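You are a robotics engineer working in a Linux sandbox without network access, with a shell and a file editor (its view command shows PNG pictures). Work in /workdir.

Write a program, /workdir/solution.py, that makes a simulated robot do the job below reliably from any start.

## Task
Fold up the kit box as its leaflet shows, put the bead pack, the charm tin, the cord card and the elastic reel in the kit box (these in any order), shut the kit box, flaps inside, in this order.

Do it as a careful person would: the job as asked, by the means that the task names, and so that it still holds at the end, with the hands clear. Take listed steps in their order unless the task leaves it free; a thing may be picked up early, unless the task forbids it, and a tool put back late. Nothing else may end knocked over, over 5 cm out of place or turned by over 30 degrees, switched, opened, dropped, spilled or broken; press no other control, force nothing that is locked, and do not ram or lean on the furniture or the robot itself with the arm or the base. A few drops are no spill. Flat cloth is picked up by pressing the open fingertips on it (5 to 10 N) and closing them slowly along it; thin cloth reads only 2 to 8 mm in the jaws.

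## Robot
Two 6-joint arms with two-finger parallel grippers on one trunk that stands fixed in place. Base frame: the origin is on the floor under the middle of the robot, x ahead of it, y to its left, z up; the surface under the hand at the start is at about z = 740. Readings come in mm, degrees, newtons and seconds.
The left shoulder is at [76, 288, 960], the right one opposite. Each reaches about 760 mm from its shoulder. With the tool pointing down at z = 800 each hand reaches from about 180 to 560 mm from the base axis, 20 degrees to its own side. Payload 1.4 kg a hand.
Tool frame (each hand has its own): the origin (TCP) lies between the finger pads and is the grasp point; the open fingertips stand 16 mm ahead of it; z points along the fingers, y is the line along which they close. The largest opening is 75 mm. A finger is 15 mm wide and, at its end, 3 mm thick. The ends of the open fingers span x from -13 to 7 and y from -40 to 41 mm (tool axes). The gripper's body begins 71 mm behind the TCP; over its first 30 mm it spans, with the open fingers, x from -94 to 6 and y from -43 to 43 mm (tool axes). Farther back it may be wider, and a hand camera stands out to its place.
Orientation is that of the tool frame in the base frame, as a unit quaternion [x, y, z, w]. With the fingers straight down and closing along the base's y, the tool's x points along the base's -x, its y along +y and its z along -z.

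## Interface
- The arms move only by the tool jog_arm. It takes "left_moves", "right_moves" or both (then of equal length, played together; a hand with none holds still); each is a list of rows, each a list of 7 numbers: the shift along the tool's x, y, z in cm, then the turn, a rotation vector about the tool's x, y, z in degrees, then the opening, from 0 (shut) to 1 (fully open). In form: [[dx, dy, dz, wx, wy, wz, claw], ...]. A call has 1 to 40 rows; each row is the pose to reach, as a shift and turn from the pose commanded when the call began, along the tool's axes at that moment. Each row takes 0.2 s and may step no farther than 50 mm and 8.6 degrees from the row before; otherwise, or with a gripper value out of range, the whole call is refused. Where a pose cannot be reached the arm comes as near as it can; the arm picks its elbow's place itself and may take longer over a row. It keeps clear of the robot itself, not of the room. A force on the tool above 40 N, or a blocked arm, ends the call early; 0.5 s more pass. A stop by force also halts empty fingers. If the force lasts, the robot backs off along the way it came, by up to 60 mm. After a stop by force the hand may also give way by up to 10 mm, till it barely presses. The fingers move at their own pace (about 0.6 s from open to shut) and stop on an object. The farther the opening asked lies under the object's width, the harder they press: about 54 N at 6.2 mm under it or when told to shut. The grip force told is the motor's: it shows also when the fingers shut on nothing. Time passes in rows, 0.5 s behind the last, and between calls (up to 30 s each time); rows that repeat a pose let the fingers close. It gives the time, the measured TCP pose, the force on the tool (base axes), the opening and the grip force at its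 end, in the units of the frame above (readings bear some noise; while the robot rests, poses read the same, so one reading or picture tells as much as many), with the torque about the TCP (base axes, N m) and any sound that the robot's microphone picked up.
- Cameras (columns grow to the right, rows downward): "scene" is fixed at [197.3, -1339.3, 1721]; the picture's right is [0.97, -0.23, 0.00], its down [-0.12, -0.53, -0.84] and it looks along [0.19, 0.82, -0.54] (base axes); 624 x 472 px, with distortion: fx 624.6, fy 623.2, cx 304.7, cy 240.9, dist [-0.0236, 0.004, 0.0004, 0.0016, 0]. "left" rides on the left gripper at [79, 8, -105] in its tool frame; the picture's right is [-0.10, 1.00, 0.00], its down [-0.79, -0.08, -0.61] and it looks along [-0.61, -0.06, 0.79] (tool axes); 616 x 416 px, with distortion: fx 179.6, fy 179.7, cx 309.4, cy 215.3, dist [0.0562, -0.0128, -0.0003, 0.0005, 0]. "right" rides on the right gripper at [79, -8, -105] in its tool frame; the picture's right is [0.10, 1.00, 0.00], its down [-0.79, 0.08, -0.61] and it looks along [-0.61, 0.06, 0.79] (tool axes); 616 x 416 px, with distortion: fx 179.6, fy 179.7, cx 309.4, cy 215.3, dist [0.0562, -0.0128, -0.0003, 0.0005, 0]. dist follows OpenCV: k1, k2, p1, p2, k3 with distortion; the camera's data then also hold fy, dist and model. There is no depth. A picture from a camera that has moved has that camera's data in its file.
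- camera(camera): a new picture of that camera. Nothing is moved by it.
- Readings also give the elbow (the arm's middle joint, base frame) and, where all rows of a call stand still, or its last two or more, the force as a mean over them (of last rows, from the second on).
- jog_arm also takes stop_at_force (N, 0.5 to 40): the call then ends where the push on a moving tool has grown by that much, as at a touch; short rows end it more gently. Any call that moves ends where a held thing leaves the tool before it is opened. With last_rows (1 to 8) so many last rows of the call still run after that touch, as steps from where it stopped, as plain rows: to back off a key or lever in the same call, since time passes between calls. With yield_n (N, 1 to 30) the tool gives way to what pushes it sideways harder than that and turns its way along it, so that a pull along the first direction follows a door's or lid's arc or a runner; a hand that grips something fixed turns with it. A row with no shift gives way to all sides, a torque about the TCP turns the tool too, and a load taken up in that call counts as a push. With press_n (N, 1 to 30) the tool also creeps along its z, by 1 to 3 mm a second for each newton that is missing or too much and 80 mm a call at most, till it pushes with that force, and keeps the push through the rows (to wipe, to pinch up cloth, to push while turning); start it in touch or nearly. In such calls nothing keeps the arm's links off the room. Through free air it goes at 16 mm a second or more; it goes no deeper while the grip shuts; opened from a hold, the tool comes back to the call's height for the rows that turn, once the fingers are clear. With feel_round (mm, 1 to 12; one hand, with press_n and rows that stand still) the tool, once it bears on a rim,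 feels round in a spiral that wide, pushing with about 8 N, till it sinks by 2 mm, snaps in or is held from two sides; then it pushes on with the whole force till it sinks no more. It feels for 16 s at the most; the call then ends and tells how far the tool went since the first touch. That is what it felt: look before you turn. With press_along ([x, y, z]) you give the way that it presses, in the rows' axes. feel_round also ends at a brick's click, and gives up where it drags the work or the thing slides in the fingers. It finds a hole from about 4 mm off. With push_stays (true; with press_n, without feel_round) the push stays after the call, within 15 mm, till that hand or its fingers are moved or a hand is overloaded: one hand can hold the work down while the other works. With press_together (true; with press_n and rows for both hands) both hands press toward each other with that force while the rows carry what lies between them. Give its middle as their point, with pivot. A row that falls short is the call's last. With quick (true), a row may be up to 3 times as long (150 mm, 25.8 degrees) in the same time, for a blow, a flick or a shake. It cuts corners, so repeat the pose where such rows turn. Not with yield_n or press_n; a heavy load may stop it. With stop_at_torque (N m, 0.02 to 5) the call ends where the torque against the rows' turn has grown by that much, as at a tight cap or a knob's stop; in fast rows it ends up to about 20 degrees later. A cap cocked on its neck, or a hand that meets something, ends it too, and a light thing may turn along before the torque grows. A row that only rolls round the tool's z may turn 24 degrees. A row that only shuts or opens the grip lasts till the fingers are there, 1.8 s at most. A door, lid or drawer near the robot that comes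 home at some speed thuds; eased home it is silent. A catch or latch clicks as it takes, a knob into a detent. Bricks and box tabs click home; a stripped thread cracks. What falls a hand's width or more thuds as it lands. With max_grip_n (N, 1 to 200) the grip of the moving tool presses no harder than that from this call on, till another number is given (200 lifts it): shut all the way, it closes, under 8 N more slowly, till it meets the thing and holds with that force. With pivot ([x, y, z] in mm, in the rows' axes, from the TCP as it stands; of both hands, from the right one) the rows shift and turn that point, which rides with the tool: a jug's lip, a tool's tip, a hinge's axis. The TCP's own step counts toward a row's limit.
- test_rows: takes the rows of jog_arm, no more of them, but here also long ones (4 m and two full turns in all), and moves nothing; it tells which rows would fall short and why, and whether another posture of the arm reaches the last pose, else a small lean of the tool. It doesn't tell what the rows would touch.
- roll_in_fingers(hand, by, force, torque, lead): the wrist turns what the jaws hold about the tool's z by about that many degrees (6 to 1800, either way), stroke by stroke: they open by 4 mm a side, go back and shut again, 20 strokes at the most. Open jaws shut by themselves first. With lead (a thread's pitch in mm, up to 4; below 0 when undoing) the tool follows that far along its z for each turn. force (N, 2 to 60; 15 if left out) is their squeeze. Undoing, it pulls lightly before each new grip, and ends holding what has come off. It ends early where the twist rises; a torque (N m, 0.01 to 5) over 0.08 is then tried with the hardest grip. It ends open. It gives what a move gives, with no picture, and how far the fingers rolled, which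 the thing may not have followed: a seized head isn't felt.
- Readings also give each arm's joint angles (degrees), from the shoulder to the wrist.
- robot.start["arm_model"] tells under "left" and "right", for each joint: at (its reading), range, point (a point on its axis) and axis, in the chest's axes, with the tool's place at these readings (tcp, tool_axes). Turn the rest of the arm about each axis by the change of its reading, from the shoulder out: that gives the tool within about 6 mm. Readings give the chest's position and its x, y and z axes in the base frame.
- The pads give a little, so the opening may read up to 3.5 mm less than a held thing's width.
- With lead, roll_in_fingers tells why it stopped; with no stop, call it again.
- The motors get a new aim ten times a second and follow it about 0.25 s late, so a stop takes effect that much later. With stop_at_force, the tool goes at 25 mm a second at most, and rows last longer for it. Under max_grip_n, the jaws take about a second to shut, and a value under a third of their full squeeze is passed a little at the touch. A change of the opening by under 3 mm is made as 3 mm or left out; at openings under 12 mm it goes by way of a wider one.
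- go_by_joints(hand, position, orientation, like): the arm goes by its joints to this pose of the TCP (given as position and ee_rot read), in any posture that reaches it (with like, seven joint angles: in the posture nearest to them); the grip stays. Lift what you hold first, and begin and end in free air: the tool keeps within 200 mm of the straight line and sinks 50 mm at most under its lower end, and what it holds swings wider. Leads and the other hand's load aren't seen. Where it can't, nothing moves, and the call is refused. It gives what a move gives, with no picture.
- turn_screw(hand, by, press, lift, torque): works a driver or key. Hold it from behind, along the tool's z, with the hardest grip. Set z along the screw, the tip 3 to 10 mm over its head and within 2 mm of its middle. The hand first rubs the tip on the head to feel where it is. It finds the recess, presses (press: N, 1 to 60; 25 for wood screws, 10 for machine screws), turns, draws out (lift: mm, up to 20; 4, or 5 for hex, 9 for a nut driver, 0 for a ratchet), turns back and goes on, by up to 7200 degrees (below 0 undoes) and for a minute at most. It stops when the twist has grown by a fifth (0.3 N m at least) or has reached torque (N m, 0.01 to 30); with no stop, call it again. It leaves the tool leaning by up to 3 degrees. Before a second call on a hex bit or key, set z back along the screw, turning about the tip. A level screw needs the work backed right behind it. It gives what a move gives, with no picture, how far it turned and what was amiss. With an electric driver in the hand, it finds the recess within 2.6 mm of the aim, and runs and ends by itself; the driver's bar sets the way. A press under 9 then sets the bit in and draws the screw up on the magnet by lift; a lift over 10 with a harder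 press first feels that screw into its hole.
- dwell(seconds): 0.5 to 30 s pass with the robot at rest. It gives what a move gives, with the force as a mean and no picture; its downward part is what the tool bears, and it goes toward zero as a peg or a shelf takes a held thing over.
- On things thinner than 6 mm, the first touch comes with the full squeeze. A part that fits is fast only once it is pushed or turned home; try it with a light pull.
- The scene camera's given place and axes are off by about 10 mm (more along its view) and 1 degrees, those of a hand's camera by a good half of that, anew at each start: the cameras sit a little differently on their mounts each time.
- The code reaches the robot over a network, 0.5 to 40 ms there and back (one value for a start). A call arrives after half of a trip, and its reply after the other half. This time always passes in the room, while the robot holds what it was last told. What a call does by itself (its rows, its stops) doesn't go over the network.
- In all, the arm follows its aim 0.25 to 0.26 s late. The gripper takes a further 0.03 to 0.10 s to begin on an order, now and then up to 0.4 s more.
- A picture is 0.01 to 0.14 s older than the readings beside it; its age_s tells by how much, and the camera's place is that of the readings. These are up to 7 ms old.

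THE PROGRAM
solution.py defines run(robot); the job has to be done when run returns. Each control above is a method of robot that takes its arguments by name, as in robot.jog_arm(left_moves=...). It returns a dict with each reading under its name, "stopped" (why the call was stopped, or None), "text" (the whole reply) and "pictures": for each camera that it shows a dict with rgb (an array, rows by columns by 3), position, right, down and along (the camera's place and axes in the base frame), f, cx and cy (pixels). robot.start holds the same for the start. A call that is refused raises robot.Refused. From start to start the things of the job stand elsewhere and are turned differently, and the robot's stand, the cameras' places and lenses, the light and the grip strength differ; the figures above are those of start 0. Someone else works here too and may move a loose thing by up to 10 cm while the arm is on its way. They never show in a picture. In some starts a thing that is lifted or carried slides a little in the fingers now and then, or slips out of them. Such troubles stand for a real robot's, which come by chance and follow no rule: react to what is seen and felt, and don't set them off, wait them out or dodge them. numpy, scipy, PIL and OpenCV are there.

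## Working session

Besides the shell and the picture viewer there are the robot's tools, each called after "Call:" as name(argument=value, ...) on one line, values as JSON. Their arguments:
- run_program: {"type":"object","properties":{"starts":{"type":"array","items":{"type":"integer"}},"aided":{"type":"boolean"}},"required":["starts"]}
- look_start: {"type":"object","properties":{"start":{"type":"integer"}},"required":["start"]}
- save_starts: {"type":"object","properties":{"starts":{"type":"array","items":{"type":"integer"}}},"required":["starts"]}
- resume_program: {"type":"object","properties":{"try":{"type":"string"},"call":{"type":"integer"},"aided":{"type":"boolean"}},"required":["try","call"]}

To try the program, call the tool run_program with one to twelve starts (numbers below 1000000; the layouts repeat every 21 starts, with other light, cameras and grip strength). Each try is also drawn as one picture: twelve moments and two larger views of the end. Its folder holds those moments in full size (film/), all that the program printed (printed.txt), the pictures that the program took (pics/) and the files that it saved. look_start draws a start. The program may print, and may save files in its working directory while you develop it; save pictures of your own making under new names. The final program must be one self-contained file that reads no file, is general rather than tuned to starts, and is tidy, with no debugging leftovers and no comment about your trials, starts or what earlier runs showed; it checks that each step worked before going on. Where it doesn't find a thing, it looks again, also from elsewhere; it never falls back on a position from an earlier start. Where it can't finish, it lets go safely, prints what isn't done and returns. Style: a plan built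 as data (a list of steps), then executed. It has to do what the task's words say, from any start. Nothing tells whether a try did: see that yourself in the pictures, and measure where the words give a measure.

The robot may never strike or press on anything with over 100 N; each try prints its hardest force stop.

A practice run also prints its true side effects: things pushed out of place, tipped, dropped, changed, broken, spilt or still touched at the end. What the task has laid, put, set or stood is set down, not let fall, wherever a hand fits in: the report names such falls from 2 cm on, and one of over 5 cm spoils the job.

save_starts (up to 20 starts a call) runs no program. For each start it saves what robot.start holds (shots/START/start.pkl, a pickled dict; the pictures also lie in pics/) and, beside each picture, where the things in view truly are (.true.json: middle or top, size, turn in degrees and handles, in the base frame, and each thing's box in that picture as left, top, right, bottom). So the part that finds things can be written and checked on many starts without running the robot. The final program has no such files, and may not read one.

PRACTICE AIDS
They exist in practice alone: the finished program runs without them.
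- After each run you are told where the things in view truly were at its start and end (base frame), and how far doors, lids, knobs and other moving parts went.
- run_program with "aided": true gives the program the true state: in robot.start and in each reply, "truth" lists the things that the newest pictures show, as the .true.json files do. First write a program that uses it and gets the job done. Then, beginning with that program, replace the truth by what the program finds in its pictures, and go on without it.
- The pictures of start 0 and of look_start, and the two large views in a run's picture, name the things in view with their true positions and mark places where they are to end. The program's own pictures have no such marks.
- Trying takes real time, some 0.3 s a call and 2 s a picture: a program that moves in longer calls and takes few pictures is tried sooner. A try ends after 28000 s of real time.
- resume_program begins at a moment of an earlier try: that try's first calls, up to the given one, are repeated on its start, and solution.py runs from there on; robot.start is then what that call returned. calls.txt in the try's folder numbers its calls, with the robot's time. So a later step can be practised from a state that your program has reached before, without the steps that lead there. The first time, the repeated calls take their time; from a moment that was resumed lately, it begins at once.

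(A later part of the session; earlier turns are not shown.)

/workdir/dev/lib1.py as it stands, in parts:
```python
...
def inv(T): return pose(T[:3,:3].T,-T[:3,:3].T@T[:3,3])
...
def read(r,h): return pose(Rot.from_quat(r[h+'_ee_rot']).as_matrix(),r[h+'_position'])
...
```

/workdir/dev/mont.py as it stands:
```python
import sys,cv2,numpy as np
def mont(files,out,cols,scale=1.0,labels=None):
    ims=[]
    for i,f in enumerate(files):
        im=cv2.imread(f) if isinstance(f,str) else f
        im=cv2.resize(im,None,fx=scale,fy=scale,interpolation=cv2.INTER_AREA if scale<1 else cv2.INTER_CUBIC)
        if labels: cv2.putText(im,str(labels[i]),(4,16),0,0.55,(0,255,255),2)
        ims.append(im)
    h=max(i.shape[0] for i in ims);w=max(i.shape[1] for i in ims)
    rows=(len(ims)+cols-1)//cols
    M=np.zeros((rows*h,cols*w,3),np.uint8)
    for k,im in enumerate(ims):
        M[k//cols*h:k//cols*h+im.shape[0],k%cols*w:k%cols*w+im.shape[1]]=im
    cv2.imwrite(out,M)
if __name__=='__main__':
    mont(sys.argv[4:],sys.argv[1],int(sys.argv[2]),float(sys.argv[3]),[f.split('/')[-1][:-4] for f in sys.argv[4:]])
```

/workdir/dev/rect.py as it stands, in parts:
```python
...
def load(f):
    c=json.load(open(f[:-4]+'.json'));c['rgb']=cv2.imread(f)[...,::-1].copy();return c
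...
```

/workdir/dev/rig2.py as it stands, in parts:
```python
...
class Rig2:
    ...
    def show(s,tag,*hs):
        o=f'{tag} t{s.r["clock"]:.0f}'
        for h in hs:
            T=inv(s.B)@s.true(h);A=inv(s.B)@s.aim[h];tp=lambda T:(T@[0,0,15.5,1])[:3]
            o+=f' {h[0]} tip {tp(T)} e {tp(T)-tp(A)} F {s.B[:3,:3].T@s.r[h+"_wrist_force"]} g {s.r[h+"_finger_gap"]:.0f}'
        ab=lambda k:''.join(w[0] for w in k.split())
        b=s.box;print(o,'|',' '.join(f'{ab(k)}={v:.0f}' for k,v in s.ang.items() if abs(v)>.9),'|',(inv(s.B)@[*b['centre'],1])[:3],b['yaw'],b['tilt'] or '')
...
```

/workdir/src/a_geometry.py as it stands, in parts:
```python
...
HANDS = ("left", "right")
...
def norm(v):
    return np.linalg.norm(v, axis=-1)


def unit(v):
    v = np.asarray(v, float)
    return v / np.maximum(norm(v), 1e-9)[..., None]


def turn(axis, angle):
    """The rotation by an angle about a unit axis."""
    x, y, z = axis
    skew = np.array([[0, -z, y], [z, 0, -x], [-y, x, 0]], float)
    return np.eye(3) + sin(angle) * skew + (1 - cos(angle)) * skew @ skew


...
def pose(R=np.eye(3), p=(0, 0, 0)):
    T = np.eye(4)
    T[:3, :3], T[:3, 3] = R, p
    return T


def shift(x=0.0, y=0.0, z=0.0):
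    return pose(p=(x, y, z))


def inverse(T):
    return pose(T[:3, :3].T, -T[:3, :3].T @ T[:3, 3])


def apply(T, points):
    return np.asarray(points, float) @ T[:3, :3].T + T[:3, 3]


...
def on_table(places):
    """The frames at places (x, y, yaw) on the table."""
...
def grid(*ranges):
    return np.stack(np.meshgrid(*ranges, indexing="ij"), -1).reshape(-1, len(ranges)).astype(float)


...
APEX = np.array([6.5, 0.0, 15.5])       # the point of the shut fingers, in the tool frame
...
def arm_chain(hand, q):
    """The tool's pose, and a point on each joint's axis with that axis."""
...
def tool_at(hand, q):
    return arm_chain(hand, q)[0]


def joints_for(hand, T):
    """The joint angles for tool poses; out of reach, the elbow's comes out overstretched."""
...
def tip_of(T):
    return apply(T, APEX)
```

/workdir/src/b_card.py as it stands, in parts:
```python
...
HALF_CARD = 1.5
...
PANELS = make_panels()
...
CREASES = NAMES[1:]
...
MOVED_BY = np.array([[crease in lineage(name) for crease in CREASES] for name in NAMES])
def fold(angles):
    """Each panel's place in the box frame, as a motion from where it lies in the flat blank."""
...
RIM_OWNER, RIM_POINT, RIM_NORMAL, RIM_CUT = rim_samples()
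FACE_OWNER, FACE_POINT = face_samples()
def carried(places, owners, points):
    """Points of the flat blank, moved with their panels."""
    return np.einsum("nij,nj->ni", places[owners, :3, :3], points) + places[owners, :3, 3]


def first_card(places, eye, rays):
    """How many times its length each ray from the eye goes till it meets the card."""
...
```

View /workdir/v/a.png

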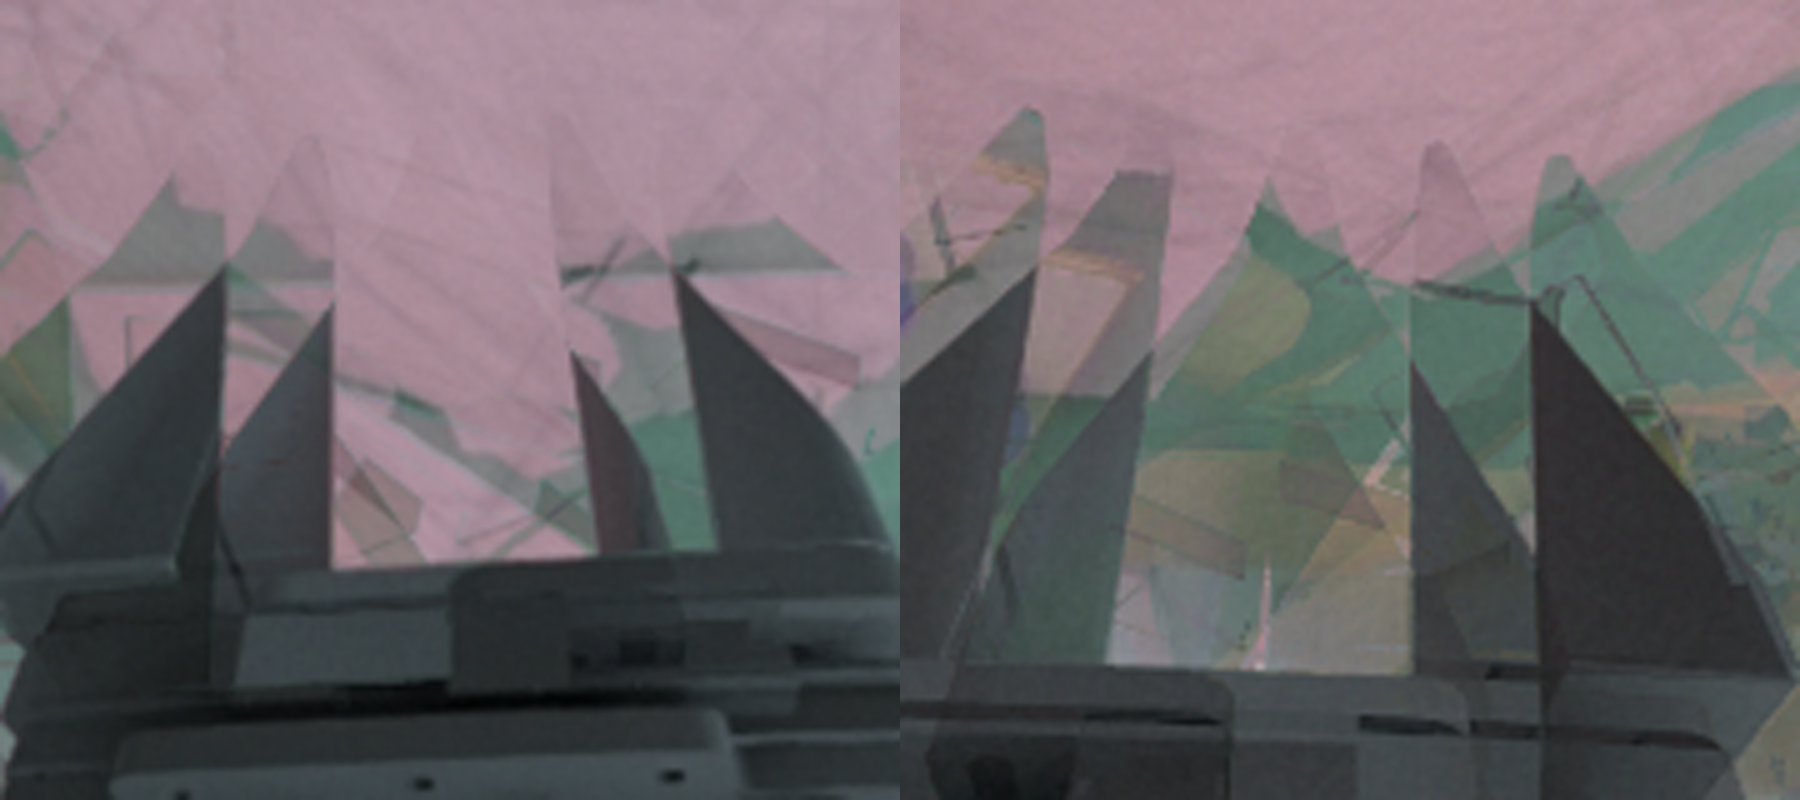

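```bash
cd /workdir; cat src/a_geometry.py src/b_card.py > /tmp/ab.py; python3 - <<'EOF'
import pickle,sys;sys.path.insert(0,'/tmp')
from ab import *
np.set_printoptions(precision=2,suppress=True,linewidth=200)
for s in range(20):
    r=pickle.load(open(f'/workdir/shots/{s}/start.pkl','rb'));o=''
    for h in HANDS:
        c=r['pictures'][h];T=pose(Rotation.from_quat(r[h+'_ee_rot']).as_matrix(),r[h+'_position']);C=pose(np.c_[c['right'],c['down'],c['along']],c['position']);M=inverse(T)@C
        q=joints_for(h,T);assert abs(tool_at(h,q)-T).max()<1e-6
        o+=f"{M[:3,3].round()} {M[:3,2]} f{c['f']} {c['rgb'].shape[:2]} dq{abs(q-np.delete(r[h+'_joint angles'],2)).max():.1f}| "
    print(s,o)
print(len(RIM_POINT),RIM_CUT.sum(),len(FACE_POINT))
EOF
python3 dev/mont.py v/a.png 5 0.6 shots/{0,1,2,3,4,5,6,7,8,9}/pics/000_left.png shots/{0,1,2,3,4,5,6,7,8,9}/pics/000_right.png
```

```text
0 [  79.    8. -104.] [-0.61 -0.06  0.79] f179.6 (416, 616) dq0.1| [  79.   -9. -104.] [-0.61  0.06  0.79] f179.6 (416, 616) dq0.0| 
1 [  79.    7. -105.] [-0.61 -0.06  0.79] f179.6 (416, 616) dq0.1| [  80.   -8. -104.] [-0.61  0.06  0.79] f179.6 (416, 616) dq0.0| 
2 [  80.    8. -104.] [-0.61 -0.06  0.79] f179.6 (416, 616) dq0.0| [  78.   -7. -103.] [-0.61  0.06  0.79] f179.6 (416, 616) dq0.1| 
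3 [  80.    8. -105.] [-0.61 -0.06  0.79] f179.6 (416, 616) dq0.1| [  78.   -8. -104.] [-0.61  0.06  0.79] f179.6 (416, 616) dq0.1| 
4 [  80.    8. -105.] [-0.61 -0.06  0.79] f179.6 (416, 616) dq0.1| [  78.   -7. -104.] [-0.61  0.06  0.79] f179.6 (416, 616) dq0.1| 
5 [  79.    7. -104.] [-0.61 -0.06  0.79] f179.6 (416, 616) dq0.1| [  79.   -7. -104.] [-0.61  0.06  0.79] f179.6 (416, 616) dq0.1| 
6 [  79.    7. -105.] [-0.61 -0.06  0.79] f179.6 (416, 616) dq0.1| [  80.   -7. -104.] [-0.61  0.06  0.79] f179.6 (416, 616) dq0.1| 
7 [  79.    8. -104.] [-0.61 -0.06  0.79] f179.6 (416, 616) dq0.1| [  78.   -8. -104.] [-0.61  0.06  0.79] f179.6 (416, 616) dq0.1| 
8 [  80.    9. -104.] [-0.61 -0.06  0.79] f179.6 (416, 616) dq0.1| [  79.   -8. -104.] [-0.61  0.06  0.79] f179.6 (416, 616) dq0.1| 
9 [  78.    8. -102.] [-0.61 -0.06  0.79] f179.6 (416, 616) dq0.1| [  78.   -7. -104.] [-0.61  0.06  0.79] f179.6 (416, 616) dq0.2| 
10 [  80.    7. -104.] [-0.61 -0.06  0.79] f179.6 (416, 616) dq0.1| [  78.   -7. -104.] [-0.61  0.06  0.79] f179.6 (416, 616) dq0.1| 
11 [  79.    8. -104.] [-0.61 -0.06  0.79] f179.6 (416, 616) dq0.1| [  79.   -8. -104.] [-0.61  0.06  0.79] f179.6 (416, 616) dq0.1| 
12 [  80.    8. -105.] [-0.61 -0.06  0.79] f179.6 (416, 616) dq0.1| [  79.   -7. -104.] [-0.61  0.06  0.79] f179.6 (416, 616) dq0.1| 
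13 [  79.    7. -104.] [-0.61 -0.06  0.79] f179.6 (416, 616) dq0.1| [  80.   -8. -104.] [-0.61  0.06  0.79] f179.6 (416, 616) dq0.1| 
14 [  79.    7. -105.] [-0.61 -0.06  0.79] f179.6 (416, 616) dq0.1| [  80.   -7. -104.] [-0.61  0.06  0.79] f179.6 (416, 616) dq0.1| 
15 [  78.    8. -105.] [-0.61 -0.06  0.79] f179.6 (416, 616) dq0.1| [  80.   -8. -104.] [-0.61  0.06  0.79] f179.6 (416, 616) dq0.1| 
16 [  80.    7. -105.] [-0.61 -0.06  0.79] f179.6 (416, 616) dq0.1| [  79.   -7. -104.] [-0.61  0.06  0.79] f179.6 (416, 616) dq0.1| 
17 [  78.    7. -105.] [-0.61 -0.06  0.79] f179.6 (416, 616) dq0.1| [  80.   -8. -104.] [-0.61  0.06  0.79] f179.6 (416, 616) dq0.1| 
18 [  79.    7. -104.] [-0.61 -0.06  0.79] f179.6 (416, 616) dq0.0| [  79.   -7. -104.] [-0.61  0.06  0.79] f179.6 (416, 616) dq0.1| 
19 [  80.    8. -104.] [-0.61 -0.06  0.79] f179.6 (416, 616) dq0.1| [  79.   -7. -104.] [-0.61  0.06  0.79] f179.6 (416, 616) dq0.1| 
1241 391 603
```

View /workdir/v/a.png

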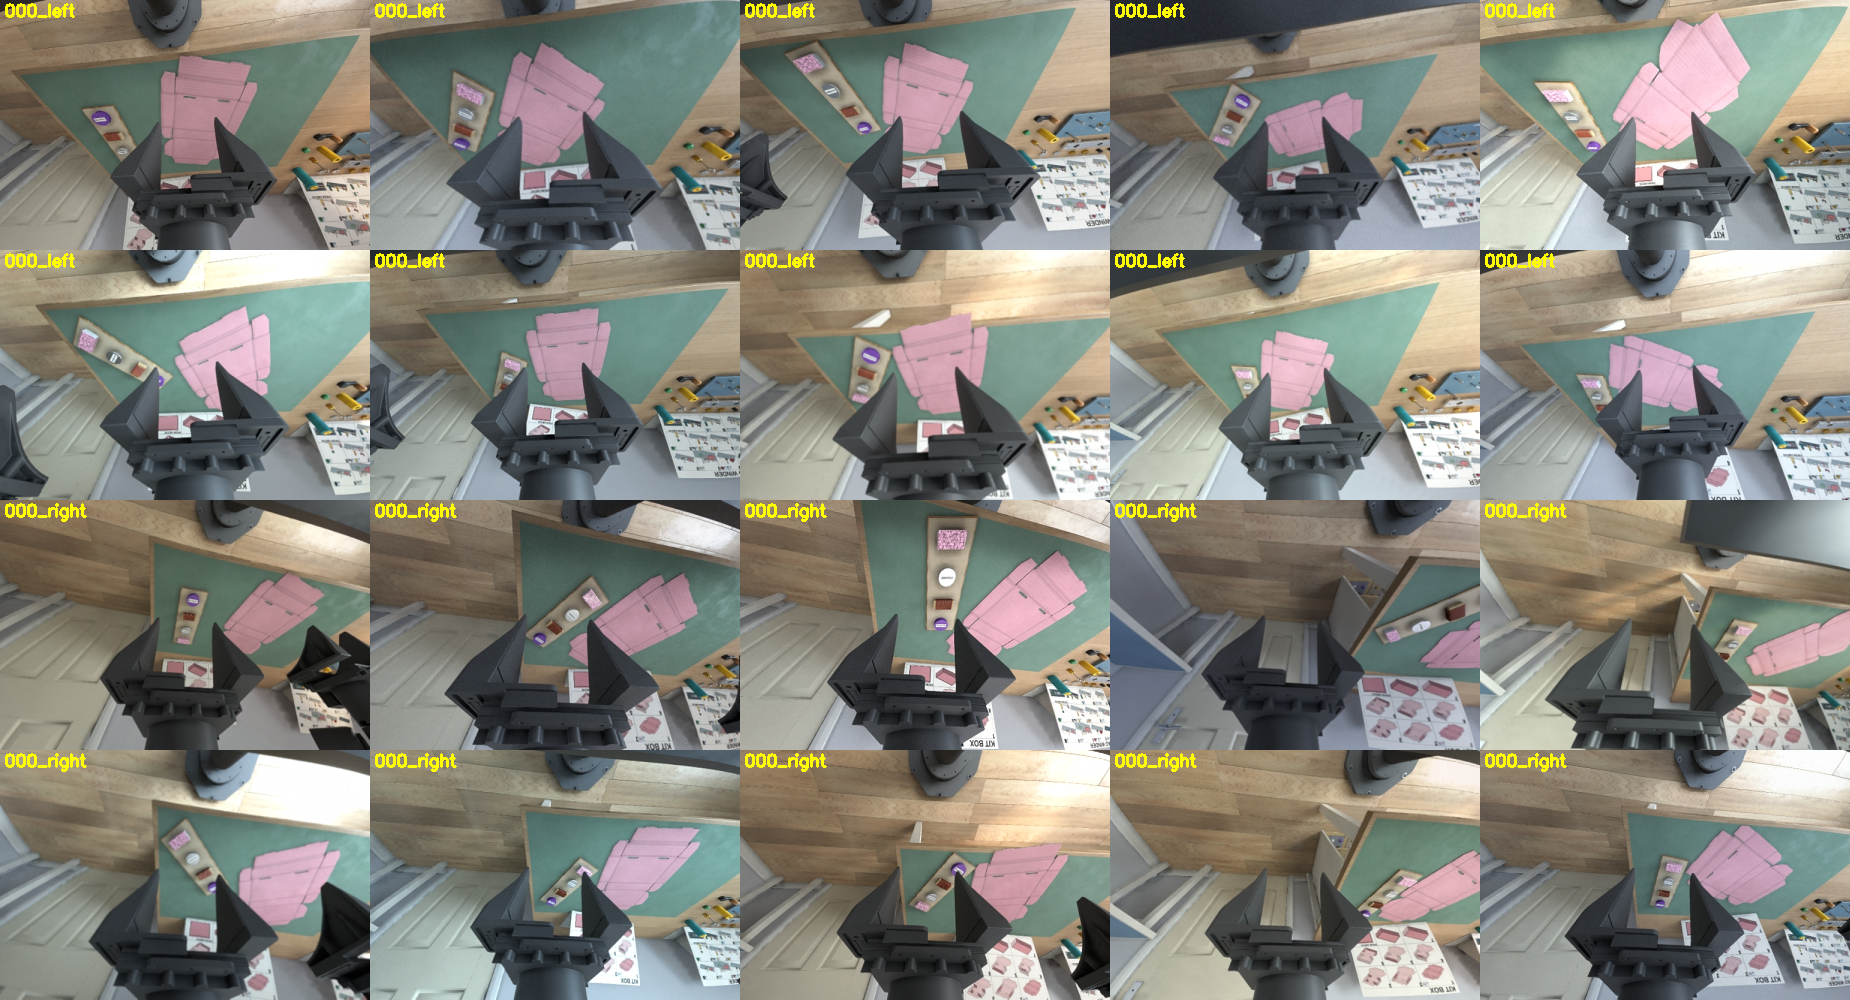

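```bash
cd /workdir; cat > src/c_vision.py <<'EOF'
# ---------------------------------------------------------------- pictures

MAT_TINT = np.array([-0.25, -0.08])     # log(red / green), log(blue / green)


def read_tool(reply, hand):
    return pose(Rotation.from_quat(reply[f"{hand}_ee_rot"]).as_matrix(), reply[f"{hand}_position"])


def read_camera(data):
    axes = np.column_stack([data["right"], data["down"], data["along"]])
    return pose(Rotation.from_matrix(axes).as_matrix(), data["position"])


def disc(size):
    return cv2.getStructuringElement(cv2.MORPH_ELLIPSE, (size, size))


def opened(mask, size):
    return cv2.morphologyEx(mask.astype("u1"), cv2.MORPH_OPEN, disc(size)) > 0


def grown(mask, size):
    return cv2.dilate(mask.astype("u1"), disc(size)) > 0


def tint(rgb):
    logs = np.log(rgb + 4.0)
    return logs[..., 0] - logs[..., 1], logs[..., 2] - logs[..., 1]


class Picture:
    """A camera's picture, colour-balanced on the green mat and sorted by colour."""

    def __init__(self, camera, reply):
        self.camera, self.lens = camera, reply["pictures"][camera]
        if camera in HANDS:
            self.q = joints_for(camera, read_tool(reply, camera))
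            self.gap = reply[f"{camera}_finger_gap"]
        rgb = cv2.GaussianBlur(np.asarray(self.lens["rgb"], "f4"), (0, 0), 0.6)
        red, blue = tint(rgb)
        greenish = (red < -0.15) & (blue < 0.02) & (blue > -0.25) & (rgb[..., 1] > 60)
        if greenish.mean() > 0.02:
            gain = np.exp(MAT_TINT - [np.median(red[greenish]), np.median(blue[greenish])])
            rgb *= np.array([gain[0], 1.0, gain[1]], "f4")
        self.rgb = rgb
        self.magenta = rgb[..., 0] + rgb[..., 2] - 2 * rgb[..., 1]
        red, blue = tint(cv2.GaussianBlur(rgb, (0, 0), 0.8))
        self.red, self.blue = red, blue
        self.pink = (red > 0.11) & (red + blue > 0.15) & (blue > -0.05) & (blue < red + 0.06)
        self.mat = (red < -0.13) & (red + blue < -0.19) & (blue > -0.22) & (blue > red)
        grey = ~self.pink & ~self.mat & (abs(red) < 0.16) & (abs(blue - red) < 0.16)
        grey |= rgb.max(-1) < 32
        core = opened(grey, 11)
        self.hidden = grown(core | opened(grey, 5) & grown(core, 25), 5)

    def project(self, camera, points):
        """Pixels of points seen from a camera pose; NaN outside the lens's field."""
        local = (points - camera[:3, 3]) @ camera[:3, :3]
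        depth = np.where(local[..., 2] > 5, local[..., 2], np.nan)
        x, y = local[..., 0] / depth, local[..., 1] / depth
        r2 = x * x + y * y
        k1, k2, p1, p2, k3 = self.lens["dist"]
        scale = np.where(r2 < 4.2, 1 + r2 * (k1 + r2 * (k2 + r2 * k3)), np.nan)
        u = x * scale + 2 * p1 * x * y + p2 * (r2 + 2 * x * x)
        v = y * scale + p1 * (r2 + 2 * y * y) + 2 * p2 * x * y
        return np.stack([self.lens["f"] * u + self.lens["cx"], self.lens["fy"] * v + self.lens["cy"]], -1)

    def slopes(self, camera, points):
        """Pixels of points, and how they change per mm along x, y and z."""
        pixels = self.project(camera, points)
        return pixels, 10 * (self.project(camera, points[:, None] + 0.1 * np.eye(3)) - pixels[:, None])

    @staticmethod
    def sample(layer, pixels, outside=0.0, order=0):
        where = np.nan_to_num(pixels, nan=-9.0)
        return ndimage.map_coordinates(layer, [where[..., 1], where[..., 0]], order=order, cval=outside)

    def card_edges(self, pixels, normals, radius):
        """How far along each normal the pink card ends, within a radius; NaN where it does not."""
        offsets = np.arange(-radius - 3, radius + 3.01, 0.5)
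        line = pixels[:, None] + normals[:, None] * offsets[:, None]
        level = self.sample(self.magenta, line, np.nan, order=1)
        pink, hidden = self.sample(self.pink, line), self.sample(self.hidden, line, 1)
        drop = np.nan_to_num(level[:, 5:-7] - level[:, 7:-5])
        inside, beyond = level[:, 2:-10], np.minimum(level[:, 8:-4], level[:, 10:-2])
        valid = pink[:, 1:-11] & ~hidden[:, 6:-6] & ~hidden[:, 10:-2] & (beyond < 0.5 * inside)
        valid &= (drop >= np.roll(drop, 1, 1)) & (drop >= np.roll(drop, -1, 1)) & (drop > 5)
        valid[:, [0, -1]] = False
        offsets = offsets[6:-6]
        best = np.where(valid, np.minimum(drop, 14) * np.exp(-(offsets / radius) ** 2), 0).argmax(1)
        row, best = np.arange(len(best)), np.clip(best, 1, len(offsets) - 2)
        before, peak, after = (drop[row, best + k] for k in (-1, 0, 1))
        fine = np.clip(0.5 * (before - after) / (before - 2 * peak + after - 1e-6), -1, 1)
        return np.where(valid[row, best], offsets[best] + 0.5 * fine, np.nan)

    def fingertip(self, near, way):
        """The pixel of a dark fingertip that points along `way`, on a lighter ground, or None."""
        frame = np.array([[-way[1], way[0]], way])
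        offsets = grid(np.arange(-26, 26, 0.5), np.arange(-30, 26, 0.5)).reshape(104, 112, 2)
        patch = self.sample(self.rgb[..., :2].max(-1), near + offsets @ frame, order=1)
        dark, light = np.percentile(patch[30:74, :16], 20), np.percentile(patch[:, -30:], 15)
        parts = ndimage.label(patch < (dark + light) / 2)[0]
        roots = parts[30:74, 4][parts[30:74, 4] > 0]
        if light < 1.4 * dark or not len(roots):
            return None
        finger = offsets[parts == np.bincount(roots).argmax()]
        end = finger[:, 1].max()
        point = finger[finger[:, 1] > end - 2]
        if end > 22 or np.ptp(point[:, 0]) > 7:
            return None
        return near + np.array([point[:, 0].mean(), end]) @ frame


# ---------------------------------------------------------------- where things are

class Tracker:
    """A Kalman filter over the arms' errors, the box's place and its creases' angles.

    An arm truly stands at its readings plus fixed joint offsets plus offsets that
    drift with its posture, on a shifted shoulder; its camera sits off its mount.
    """
    OFFSET = {"left": slice(0, 6), "right": slice(21, 27)}
    DRIFT = {"left": slice(6, 12), "right": slice(27, 33)}
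    BASE = {"left": slice(12, 15), "right": slice(33, 36)}
    MOUNT = {"left": slice(15, 21), "right": slice(36, 42)}
    PLACE, TILT, ANGLES = slice(42, 45), slice(45, 48), slice(48, 48 + len(CREASES))
    DRIFT_SPREAD = np.array([0.12, 0.15, 0.2, 0.3, 0.3, 0.3])

    def __init__(self, start):
        self.mounts = {h: inverse(read_tool(start, h)) @ read_camera(start["pictures"][h]) for h in HANDS}
        self.posture = {h: joints_for(h, read_tool(start, h)) for h in HANDS}
        arm = [1.5, 1.5, 2, 3, 2, 2, *self.DRIFT_SPREAD, 12, 12, 6, 7, 7, 7, 1.2, 1.2, 1.2]
        self.x = np.zeros(self.ANGLES.stop)
        self.P = np.diag(np.square(2 * arm + [300, 300, 90] + [0.05] * 3 + [0.3] * len(CREASES)))

    @property
    def place(self):
        return self.x[self.PLACE].copy()

    @property
    def angles(self):
        return dict(zip(CREASES, self.x[self.ANGLES]))

    def forget(self, part, value, spread):
        index = np.arange(len(self.x))[part]
        self.x[index], self.P[index], self.P[:, index] = value, 0.0, 0.0
        self.P[index, index] = np.square(spread)

    def expect_place(self, place, mm=6.0, degrees=3.0):
        self.forget(self.PLACE, place, [mm, mm, degrees])

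    def expect_angles(self, angles, spread=4.0):
        for name, angle in angles.items():
            self.forget(self.ANGLES.start + CREASES.index(name), angle, spread)

    def tool(self, hand, q):
        """The tool's true pose at these joint readings."""
        x = self.x
        return shift(*x[self.BASE[hand]]) @ tool_at(hand, q + x[self.OFFSET[hand]] + x[self.DRIFT[hand]])

    def joints(self, hand, T):
        """The joint readings at which the tool truly has these poses."""
        x = self.x
        return joints_for(hand, shift(*-x[self.BASE[hand]]) @ T) - x[self.OFFSET[hand]] - x[self.DRIFT[hand]]

    def mount(self, hand):
        offset, angles = np.split(self.x[self.MOUNT[hand]], 2)
        return self.mounts[hand] @ pose(turn(unit(angles), norm(angles)), offset)

    def camera(self, picture):
        if picture.camera not in HANDS:
            return read_camera(picture.lens)
        return self.tool(picture.camera, picture.q) @ self.mount(picture.camera)

    def box(self):
        lift, nod, roll = self.x[self.TILT]
        return on_table(self.place) @ pose(turn(X, nod) @ turn(Y, roll), lift * Z)

    def panels(self, angles=None):
        return self.box() @ np.array(list(fold({**self.angles, **(angles or {})}).values()))

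    def outline(self, picture, places, chosen):
        """The rim points of chosen panels at which the picture should show the pink ending."""
        camera = self.camera(picture)
        eye, keep = camera[:3, 3], chosen[RIM_OWNER]
        owners, cut = RIM_OWNER[keep], RIM_CUT[keep]
        points = carried(places, owners, RIM_POINT[keep])
        outward = np.einsum("nij,nj->ni", places[owners, :3, :3], RIM_NORMAL[keep])
        facing = places[owners, :3, 2]
        facing = facing * np.sign(((eye - points) * facing).sum(1))[:, None]
        points = points + HALF_CARD * facing
        pixels, slopes = picture.slopes(camera, points)
        along = np.einsum("ni,nij->nj", np.cross(outward, facing), slopes)
        normals = unit(along[:, ::-1] * (1, -1))
        gradient = np.einsum("nij,nj->ni", slopes, normals)
        sense = np.sign((gradient * outward).sum(1))[:, None]
        normals, gradient = normals * sense, gradient * sense
        aside = 2.5 * gradient / np.square(gradient).sum(1)[:, None]
        rays = np.nan_to_num(points - eye + np.array([0, -1, 1])[:, None, None] * aside)
        at, inner, outer = first_card(places, eye, rays.reshape(-1, 3)).reshape(3, -1)
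        stripe = cut & (-2 * HALF_CARD * (gradient * facing).sum(1) > 1.3)
        seen = (at > 0.985) & np.isfinite(inner) & (np.isinf(outer) | stripe)
        seen &= ((gradient * outward).sum(1) > 0.2) & ~picture.sample(picture.hidden, pixels, 1)
        weights = np.minimum(norm(along), 1.0)
        return [a[seen] for a in (owners, points, pixels, normals, gradient, weights)]

    def sensitivity(self, picture, points, gradient, owners=None):
        """How each measurement along a gradient changes with each state."""
        hand, x = picture.camera, self.x
        J = np.zeros((len(points), len(x)))

        def turning(centres, axes):
            return np.radians(np.cross(points, gradient) @ axes.T - gradient @ np.cross(axes, centres).T)

        camera = self.camera(picture)
        J[:, self.MOUNT[hand]] = -np.hstack([gradient @ camera[:3, :3], turning(camera[:3, 3], camera[:3, :3].T)])
        if owners is not None:
            _, centres, axes = arm_chain(hand, picture.q + x[self.OFFSET[hand]] + x[self.DRIFT[hand]])
            J[:, self.OFFSET[hand]] = J[:, self.DRIFT[hand]] = -turning(centres + x[self.BASE[hand]], axes)
            J[:, self.BASE[hand]] = -gradient
            box, places = self.box(), self.panels()[1:]
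            nod, roll, yaw = turning(box[:3, 3], box[:3, :3].T).T
            J[:, self.PLACE] = np.column_stack([gradient[:, :2], yaw])
            J[:, self.TILT] = np.column_stack([gradient[:, 2], nod, roll])
            hinges = np.array([apply(T, PANELS[name].hinge) for name, T in zip(CREASES, places)])
            axes = np.array([T[:3, :3] @ PANELS[name].axis for name, T in zip(CREASES, places)])
            J[:, self.ANGLES] = turning(hinges, axes) * MOVED_BY[owners]
        return J

    def correct(self, prior, J, misses, weights):
        """One Gauss-Newton step from the present state; gives the covariance after it."""
        known = np.linalg.inv(self.P)
        P = np.linalg.inv(known + J.T @ (J * weights[:, None]))
        self.x = self.x + P @ (J.T @ (weights * misses) + known @ (prior - self.x))
        return P

    def use_fingertips(self, picture):
        """Correct the camera's mount by where the open fingers' points show."""
        hand = picture.camera
        local = APEX + np.outer([-1, 1], Y) * (picture.gap / 2 + 1.7)
        tool = self.tool(hand, picture.q)
        points = apply(tool, local)
        pixels, slopes = picture.slopes(self.camera(picture), points)
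        found = [picture.fingertip(at, unit(tool[:3, 2] @ slope)) for at, slope in zip(pixels, slopes)]
        if any(pixel is None for pixel in found):
            return False
        J = self.sensitivity(picture, np.repeat(points, 2, 0), slopes.transpose(0, 2, 1).reshape(4, 3))
        misses = (np.array(found) - pixels).ravel()
        if misses @ np.linalg.solve(J @ self.P @ J.T + np.eye(4), misses) > 20:
            return False
        self.P = self.correct(self.x, J, misses, np.full(4, 1.0))
        return True

    def move_on(self, picture, load=0.0):
        """Let the drifting offsets fade with the change of posture, and loosen under a load."""
        hand = picture.camera
        keep = np.exp(-norm(picture.q - self.posture[hand]) / 60 - 0.02)
        self.posture[hand], part = picture.q, self.DRIFT[hand]
        self.x[part] *= keep
        self.P[part] *= keep
        self.P[:, part] *= keep
        self.P[part, part] += np.diag(self.DRIFT_SPREAD ** 2 * (1 - keep ** 2 + (load / 4) ** 2))

    def fit(self, picture, chosen, prior, radii):
        """Fit the chosen panels' outline; gives the covariance, and how much of the outline was met."""
        P, met, expected = self.P, 0.0, 0.0
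        for radius in radii:
            owners, points, pixels, normals, gradient, weights = self.outline(picture, self.panels(), chosen)
            misses = picture.card_edges(pixels, normals, radius)
            found = np.isfinite(misses)
            met, expected = weights[abs(misses) < 1.5].sum(), weights.sum()
            if found.sum() < 12:
                break
            J = self.sensitivity(picture, points[found], gradient[found], owners[found])
            begin, left = self.x, misses[found]
            for scale in np.array([0.6, 0.3, 0.15]) * radius:
                scale = max(scale, 0.7)
                trust = weights[found] / (1 + (left / scale) ** 2) ** 2 / (2.0 * scale) ** 2
                self.x = begin
                P = self.correct(prior, J, misses[found], trust)
                left = misses[found] - J @ (self.x - begin)
        return P, met, expected

    def agreement(self, picture, angles, chosen):
        """How well the picture bears out the chosen panels at these angles."""
        places = self.panels(angles)
        _, _, pixels, normals, _, weights = self.outline(picture, places, chosen)
        misses = np.nan_to_num(picture.card_edges(pixels, normals, 4), nan=9.0)
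        keep = chosen[FACE_OWNER]
        faces = picture.project(self.camera(picture), carried(places, FACE_OWNER[keep], FACE_POINT[keep]))
        return weights @ (1.5 * np.exp(-(misses / 2.5) ** 2) - 0.5) - 2.0 * picture.sample(picture.mat, faces).sum()

    def scan(self, pictures, ranges):
        """Try all angles in these ranges on the pictures and take the best; gives its agreement."""
        chosen = MOVED_BY[:, [CREASES.index(name) for name in ranges]].any(1)
        trials = [dict(zip(ranges, values)) for values in itertools.product(*ranges.values())]
        scores = [sum(self.agreement(picture, trial, chosen) for picture in pictures) for trial in trials]
        self.expect_angles(trials[int(np.argmax(scores))], 3.0)
        return max(scores)

    def search(self, picture, places):
        """The place among these at which the box best covers the picture's pink."""
        panels = np.array(list(fold(self.angles).values()))
        inside = carried(panels, FACE_OWNER, FACE_POINT)[::6]
        around = carried(panels, RIM_OWNER, RIM_POINT + 10 * RIM_NORMAL)[RIM_CUT][::4]
        eye = apply(inverse(self.box()), self.camera(picture)[:3, 3])
        around = around[np.isinf(first_card(panels, eye, around - eye))]
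        votes = np.where(picture.pink, 1.0, np.where(picture.hidden, 0.0, -1.0)).astype("f4")
        votes, scores = cv2.GaussianBlur(votes, (0, 0), 2), []
        points = np.vstack([inside, around])
        weights = np.r_[np.ones(len(inside)), np.full(len(around), -0.6)]
        for some in np.array_split(places, len(places) // 2000 + 1):
            frames = on_table(some)
            world = points @ frames[:, :3, :3].transpose(0, 2, 1) + frames[:, None, :3, 3]
            scores.append(picture.sample(votes, picture.project(self.camera(picture), world)) @ weights)
        return places[np.concatenate(scores).argmax()]

    def locate(self, picture, mm, degrees):
        """Search round the believed place, coarsely and then finely."""
        place = self.place
        for span, step, arc, notch in ((mm, 16, degrees, 8), (16, 4, 8, 2)):
            across = np.arange(-span, span + 1, step)
            place = self.search(picture, place + grid(across, across, np.arange(-arc, arc + 1, notch)))
        return place

    def update(self, picture, unknown=(), begin=None):
        """Take in a picture, leaving out what hangs on creases of unknown angle; False if it does not fit."""
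        chosen = ~MOVED_BY[:, [CREASES.index(name) for name in unknown]].any(1)
        prior = self.x.copy()
        if begin is not None:
            self.x[self.PLACE] = begin
        P, met, expected = self.fit(picture, chosen, prior, (20, 12, 7, 4, 3, 3))
        self.last_fit = met, expected
        if met < max(20, 0.55 * expected):
            self.x = prior
            return False
        self.P = P
        return True


EOF
cat > dev/show.py <<'EOF'
import cv2,numpy as np
def draw(M,t,p,scale=1.5,label=''):
    im=np.ascontiguousarray(p.lens['rgb'][...,::-1]).copy();im[p.hidden]=(im[p.hidden]*.6+[0,0,60]).astype('u1')
    im=cv2.resize(im,None,fx=scale,fy=scale,interpolation=cv2.INTER_CUBIC)
    o,pt,px,n,g,w=t.outline(p,t.panels(),np.ones(len(M.NAMES),bool));m=p.card_edges(px,n,3)
    for a,e in zip(px,m): cv2.circle(im,tuple(((a+.5)*scale*16-8).astype(int)),18,(255,0,0) if abs(e)<1.5 else (0,255,255),-1,16,4)
    cv2.putText(im,label,(4,18),0,.6,(255,255,255),2)
    return im
def load(*names):
    import importlib.util
    src=''.join(open(f'/workdir/src/{n}').read() for n in names);open('/tmp/part_mod.py','w').write(src)
    import sys;sp=importlib.util.spec_from_file_location('part_mod','/tmp/part_mod.py');M=importlib.util.module_from_spec(sp);sys.modules['part_mod']=M;sp.loader.exec_module(M);return M
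EOF
cat > dev/t_cal.py <<'EOF'
import sys,pickle,time;sys.path.insert(0,'dev')
from show import *;from mont import mont
M=load('a_geometry.py','b_card.py','c_vision.py');np.set_printoptions(precision=1,suppress=True,linewidth=200)
L=pickle.load(open('dev/cal19.pkl','rb'));S=pickle.load(open('shots/19/start.pkl','rb'))
t=M.Tracker(S);t0=time.time()
p=M.Picture('left',S);t.x[t.PLACE]=450,100,0;pl=t.locate(p,192,180);print(pl,time.time()-t0);t.expect_place(pl,60,20)
out=[]
for i,e in enumerate([dict(h='left',r=S),dict(h='right',r=S)]+L):
    h=e['h'];r=dict(e['r'])
    if 'pic' in e: r['pictures']={h:e['pic']}
    t0=time.time();p=M.Picture(h,r);t.move_on(p);f=t.use_fingertips(p) if p.gap>30 else None
    x0=t.tool(h,p.q);b=t.locate(p,64,16) if i<2 else None
    ok=t.update(p,begin=b);print(h,p.gap,f,ok,np.array(t.last_fit),t.place,'tip moved',M.tip_of(t.tool(h,p.q))-M.tip_of(x0),'mount',t.x[t.MOUNT[h]],'%.2f'%(time.time()-t0))
    out.append(draw(M,t,p,1,str(i)))
for h in M.HANDS: print(t.x[t.OFFSET[h]],t.x[t.BASE[h]],np.sqrt(np.diag(t.P))[t.OFFSET[h]],np.sqrt(np.diag(t.P))[t.MOUNT[h]])
pickle.dump((t.x,t.P),open('dev/trk19.pkl','wb'))
mont([out[i] for i in(0,1,2,5,9,16,19,22,25)],'v/a.png',3)
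EOF
python3 dev/t_cal.py
```

```text
[462.  40. -94.] 0.4533853530883789
left 74.9 True True [61.3 63.2] [453.4  57.3 -94.4] tip moved [-1.5  5.1 -1.2] mount [ 1.   0.7 -7.9 -0.1  0.4  0.1] 0.10
right 74.9 False True [ 95.4 110.7] [451.4  57.5 -93.4] tip moved [-10.1  -5.1  -3.7] mount [ 0.5  0.7  0.4  0.3 -0.5  0. ] 0.10
left 74.9 True True [123.6 159.4] [450.   62.1 -93.2] tip moved [-2.9 -1.  -0.4] mount [ 0.1  1.  -8.5 -0.   0.7  0.1] 0.09
left 38.0 True True [157.4 158.2] [452.1  61.9 -93.4] tip moved [ 1.   0.1 -1.2] mount [ 1.   2.3 -8.2  0.4  0.4 -0. ] 0.10
left 0.0 None True [118.2 145.6] [451.8  61.9 -93.5] tip moved [-0.4  1.1 -1.1] mount [ 1.2  1.9 -8.1  0.3  0.3 -0. ] 0.06
left 74.9 True True [128.6 142.9] [450.6  62.9 -93.4] tip moved [-1.1 -0.9  0.2] mount [ 1.7  2.  -8.1  0.3  0.1 -0.1] 0.09
left 38.0 True True [124.8 125.8] [450.5  62.7 -93.3] tip moved [ 1.4 -0.7 -0.2] mount [ 1.3  2.  -8.1  0.3  0.3 -0.1] 0.08
left 0.0 None True [184.  202.5] [450.6  62.6 -93.4] tip moved [-1.3  0.5 -1.2] mount [ 1.2  2.  -8.1  0.3  0.3 -0.1] 0.07
left 74.9 True True [199.2 203.7] [449.8  63.  -93.2] tip moved [-0.8 -1.  -0.3] mount [ 1.4  1.9 -8.2  0.2  0.3 -0.1] 0.09
left 38.0 True True [128.2 148.9] [449.8  63.  -93.2] tip moved [0.4 0.6 0.2] mount [ 1.4  2.  -8.3  0.3  0.3 -0.1] 0.09
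left 0.0 None True [115.4 142.9] [449.7  63.  -93.2] tip moved [ 0.2  0.1 -0.3] mount [ 1.4  2.  -8.3  0.3  0.2 -0.1] 0.06
left 74.9 True True [138.3 158.4] [449.8  63.2 -93.3] tip moved [0.5 0.1 1.2] mount [ 1.6  2.1 -8.2  0.3  0.2 -0.1] 0.09
left 38.0 True True [149.4 176.6] [449.9  63.2 -93.3] tip moved [-0.4  0.2 -1.5] mount [ 1.7  2.4 -8.2  0.4  0.1 -0.1] 0.09
left 0.0 None True [126.3 150.6] [449.9  63.2 -93.3] tip moved [ 0.3 -0.1 -0.2] mount [ 1.6  2.4 -8.1  0.4  0.2 -0.1] 0.07
left 74.9 True True [144.1 169. ] [450.   63.3 -93.3] tip moved [-1.  -0.7  0.5] mount [ 1.5  2.4 -8.3  0.4  0.2 -0.1] 0.09
left 38.0 False True [129.3 147.3] [450.   63.4 -93.3] tip moved [-0.6 -0.4 -0.8] mount [ 1.6  2.3 -8.2  0.4  0.2 -0.1] 0.08
right 74.9 True True [161.  183.3] [447.7  65.6 -93.6] tip moved [-5.5 -2.8 -0.4] mount [ 7.2 -0.3  3.4  0.5  0.3 -0. ] 0.09
right 38.0 False True [133.4 159.6] [446.5  64.8 -93.9] tip moved [-3.5 -0.3 -1.6] mount [ 7.  -1.4  3.2 -0.   0.3 -0. ] 0.08
right 0.0 None True [149.4 167.3] [446.2  64.1 -93.9] tip moved [-1.5 -1.2 -1.8] mount [ 6.8 -2.2  3.1 -0.3  0.4  0.1] 0.06
right 74.9 True True [111.8 122.8] [447.4  65.3 -93.8] tip moved [-1.4 -1.1 -1.9] mount [ 6.7 -2.1  3.1 -0.3  0.3  0.1] 0.09
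right 38.0 False True [149.3 156. ] [447.4  65.4 -93.8] tip moved [ 1.1 -0.5  0.3] mount [ 6.7 -2.1  3.3 -0.2  0.3  0.1] 0.09
right 0.0 None True [148.5 171.8] [447.5  65.4 -93.8] tip moved [ 0.2 -0.3 -0.7] mount [ 6.8 -2.1  3.3 -0.2  0.3  0.1] 0.07
right 74.9 False True [141.7 143.3] [447.3  65.2 -93.8] tip moved [-0.4  1.3  0.5] mount [ 6.9 -2.   3.2 -0.2  0.2  0.1] 0.09
right 38.0 True True [129.  153.1] [447.2  65.1 -93.8] tip moved [ 0.3 -1.3 -1.1] mount [ 6.9 -2.   3.2 -0.2  0.2  0.2] 0.08
right 0.0 None True [228.8 231.7] [446.9  64.8 -93.8] tip moved [-0.9 -0.  -0.3] mount [ 6.9 -2.2  3.2 -0.2  0.2  0.2] 0.06
right 74.9 False True [119.  155.7] [446.5  64.6 -93.9] tip moved [-1.4 -1.5 -1. ] mount [ 6.9 -2.1  3.3 -0.2  0.2  0.2] 0.08
right 38.0 True True [148.3 162. ] [446.4  64.5 -93.9] tip moved [0.1 0.1 0.2] mount [ 6.9 -2.1  3.3 -0.2  0.3  0.2] 0.08
right 0.0 None True [127.7 146.8] [446.1  64.3 -94. ] tip moved [0.  0.8 0.6] mount [ 6.9 -2.1  3.5 -0.2  0.3  0.2] 0.06
right 74.6 True True [169.2 197.1] [446.8  64.5 -93.9] tip moved [-0.5  1.  -1.1] mount [ 6.8 -2.   3.5 -0.2  0.3  0.2] 0.09
right 37.6 True True [114.1 145. ] [446.8  64.7 -93.9] tip moved [-0.4 -0.7 -0.9] mount [ 6.7 -1.9  3.6 -0.2  0.3  0.2] 0.08
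[ 0.6 -0.2  1.2  1.1  1.7  0.9] [-1.9 -1.1  1.1] [0.9 0.3 0.4 0.3 0.2 0.4] [0.7 0.4 0.6 0.2 0.3 0.3]
[ 0.1  0.8 -0.3  4.8  1.7  2.1] [2.5 0.1 0.4] [0.9 0.4 0.5 0.4 0.2 0.4] [0.7 0.4 0.7 0.1 0.3 0.3]
```

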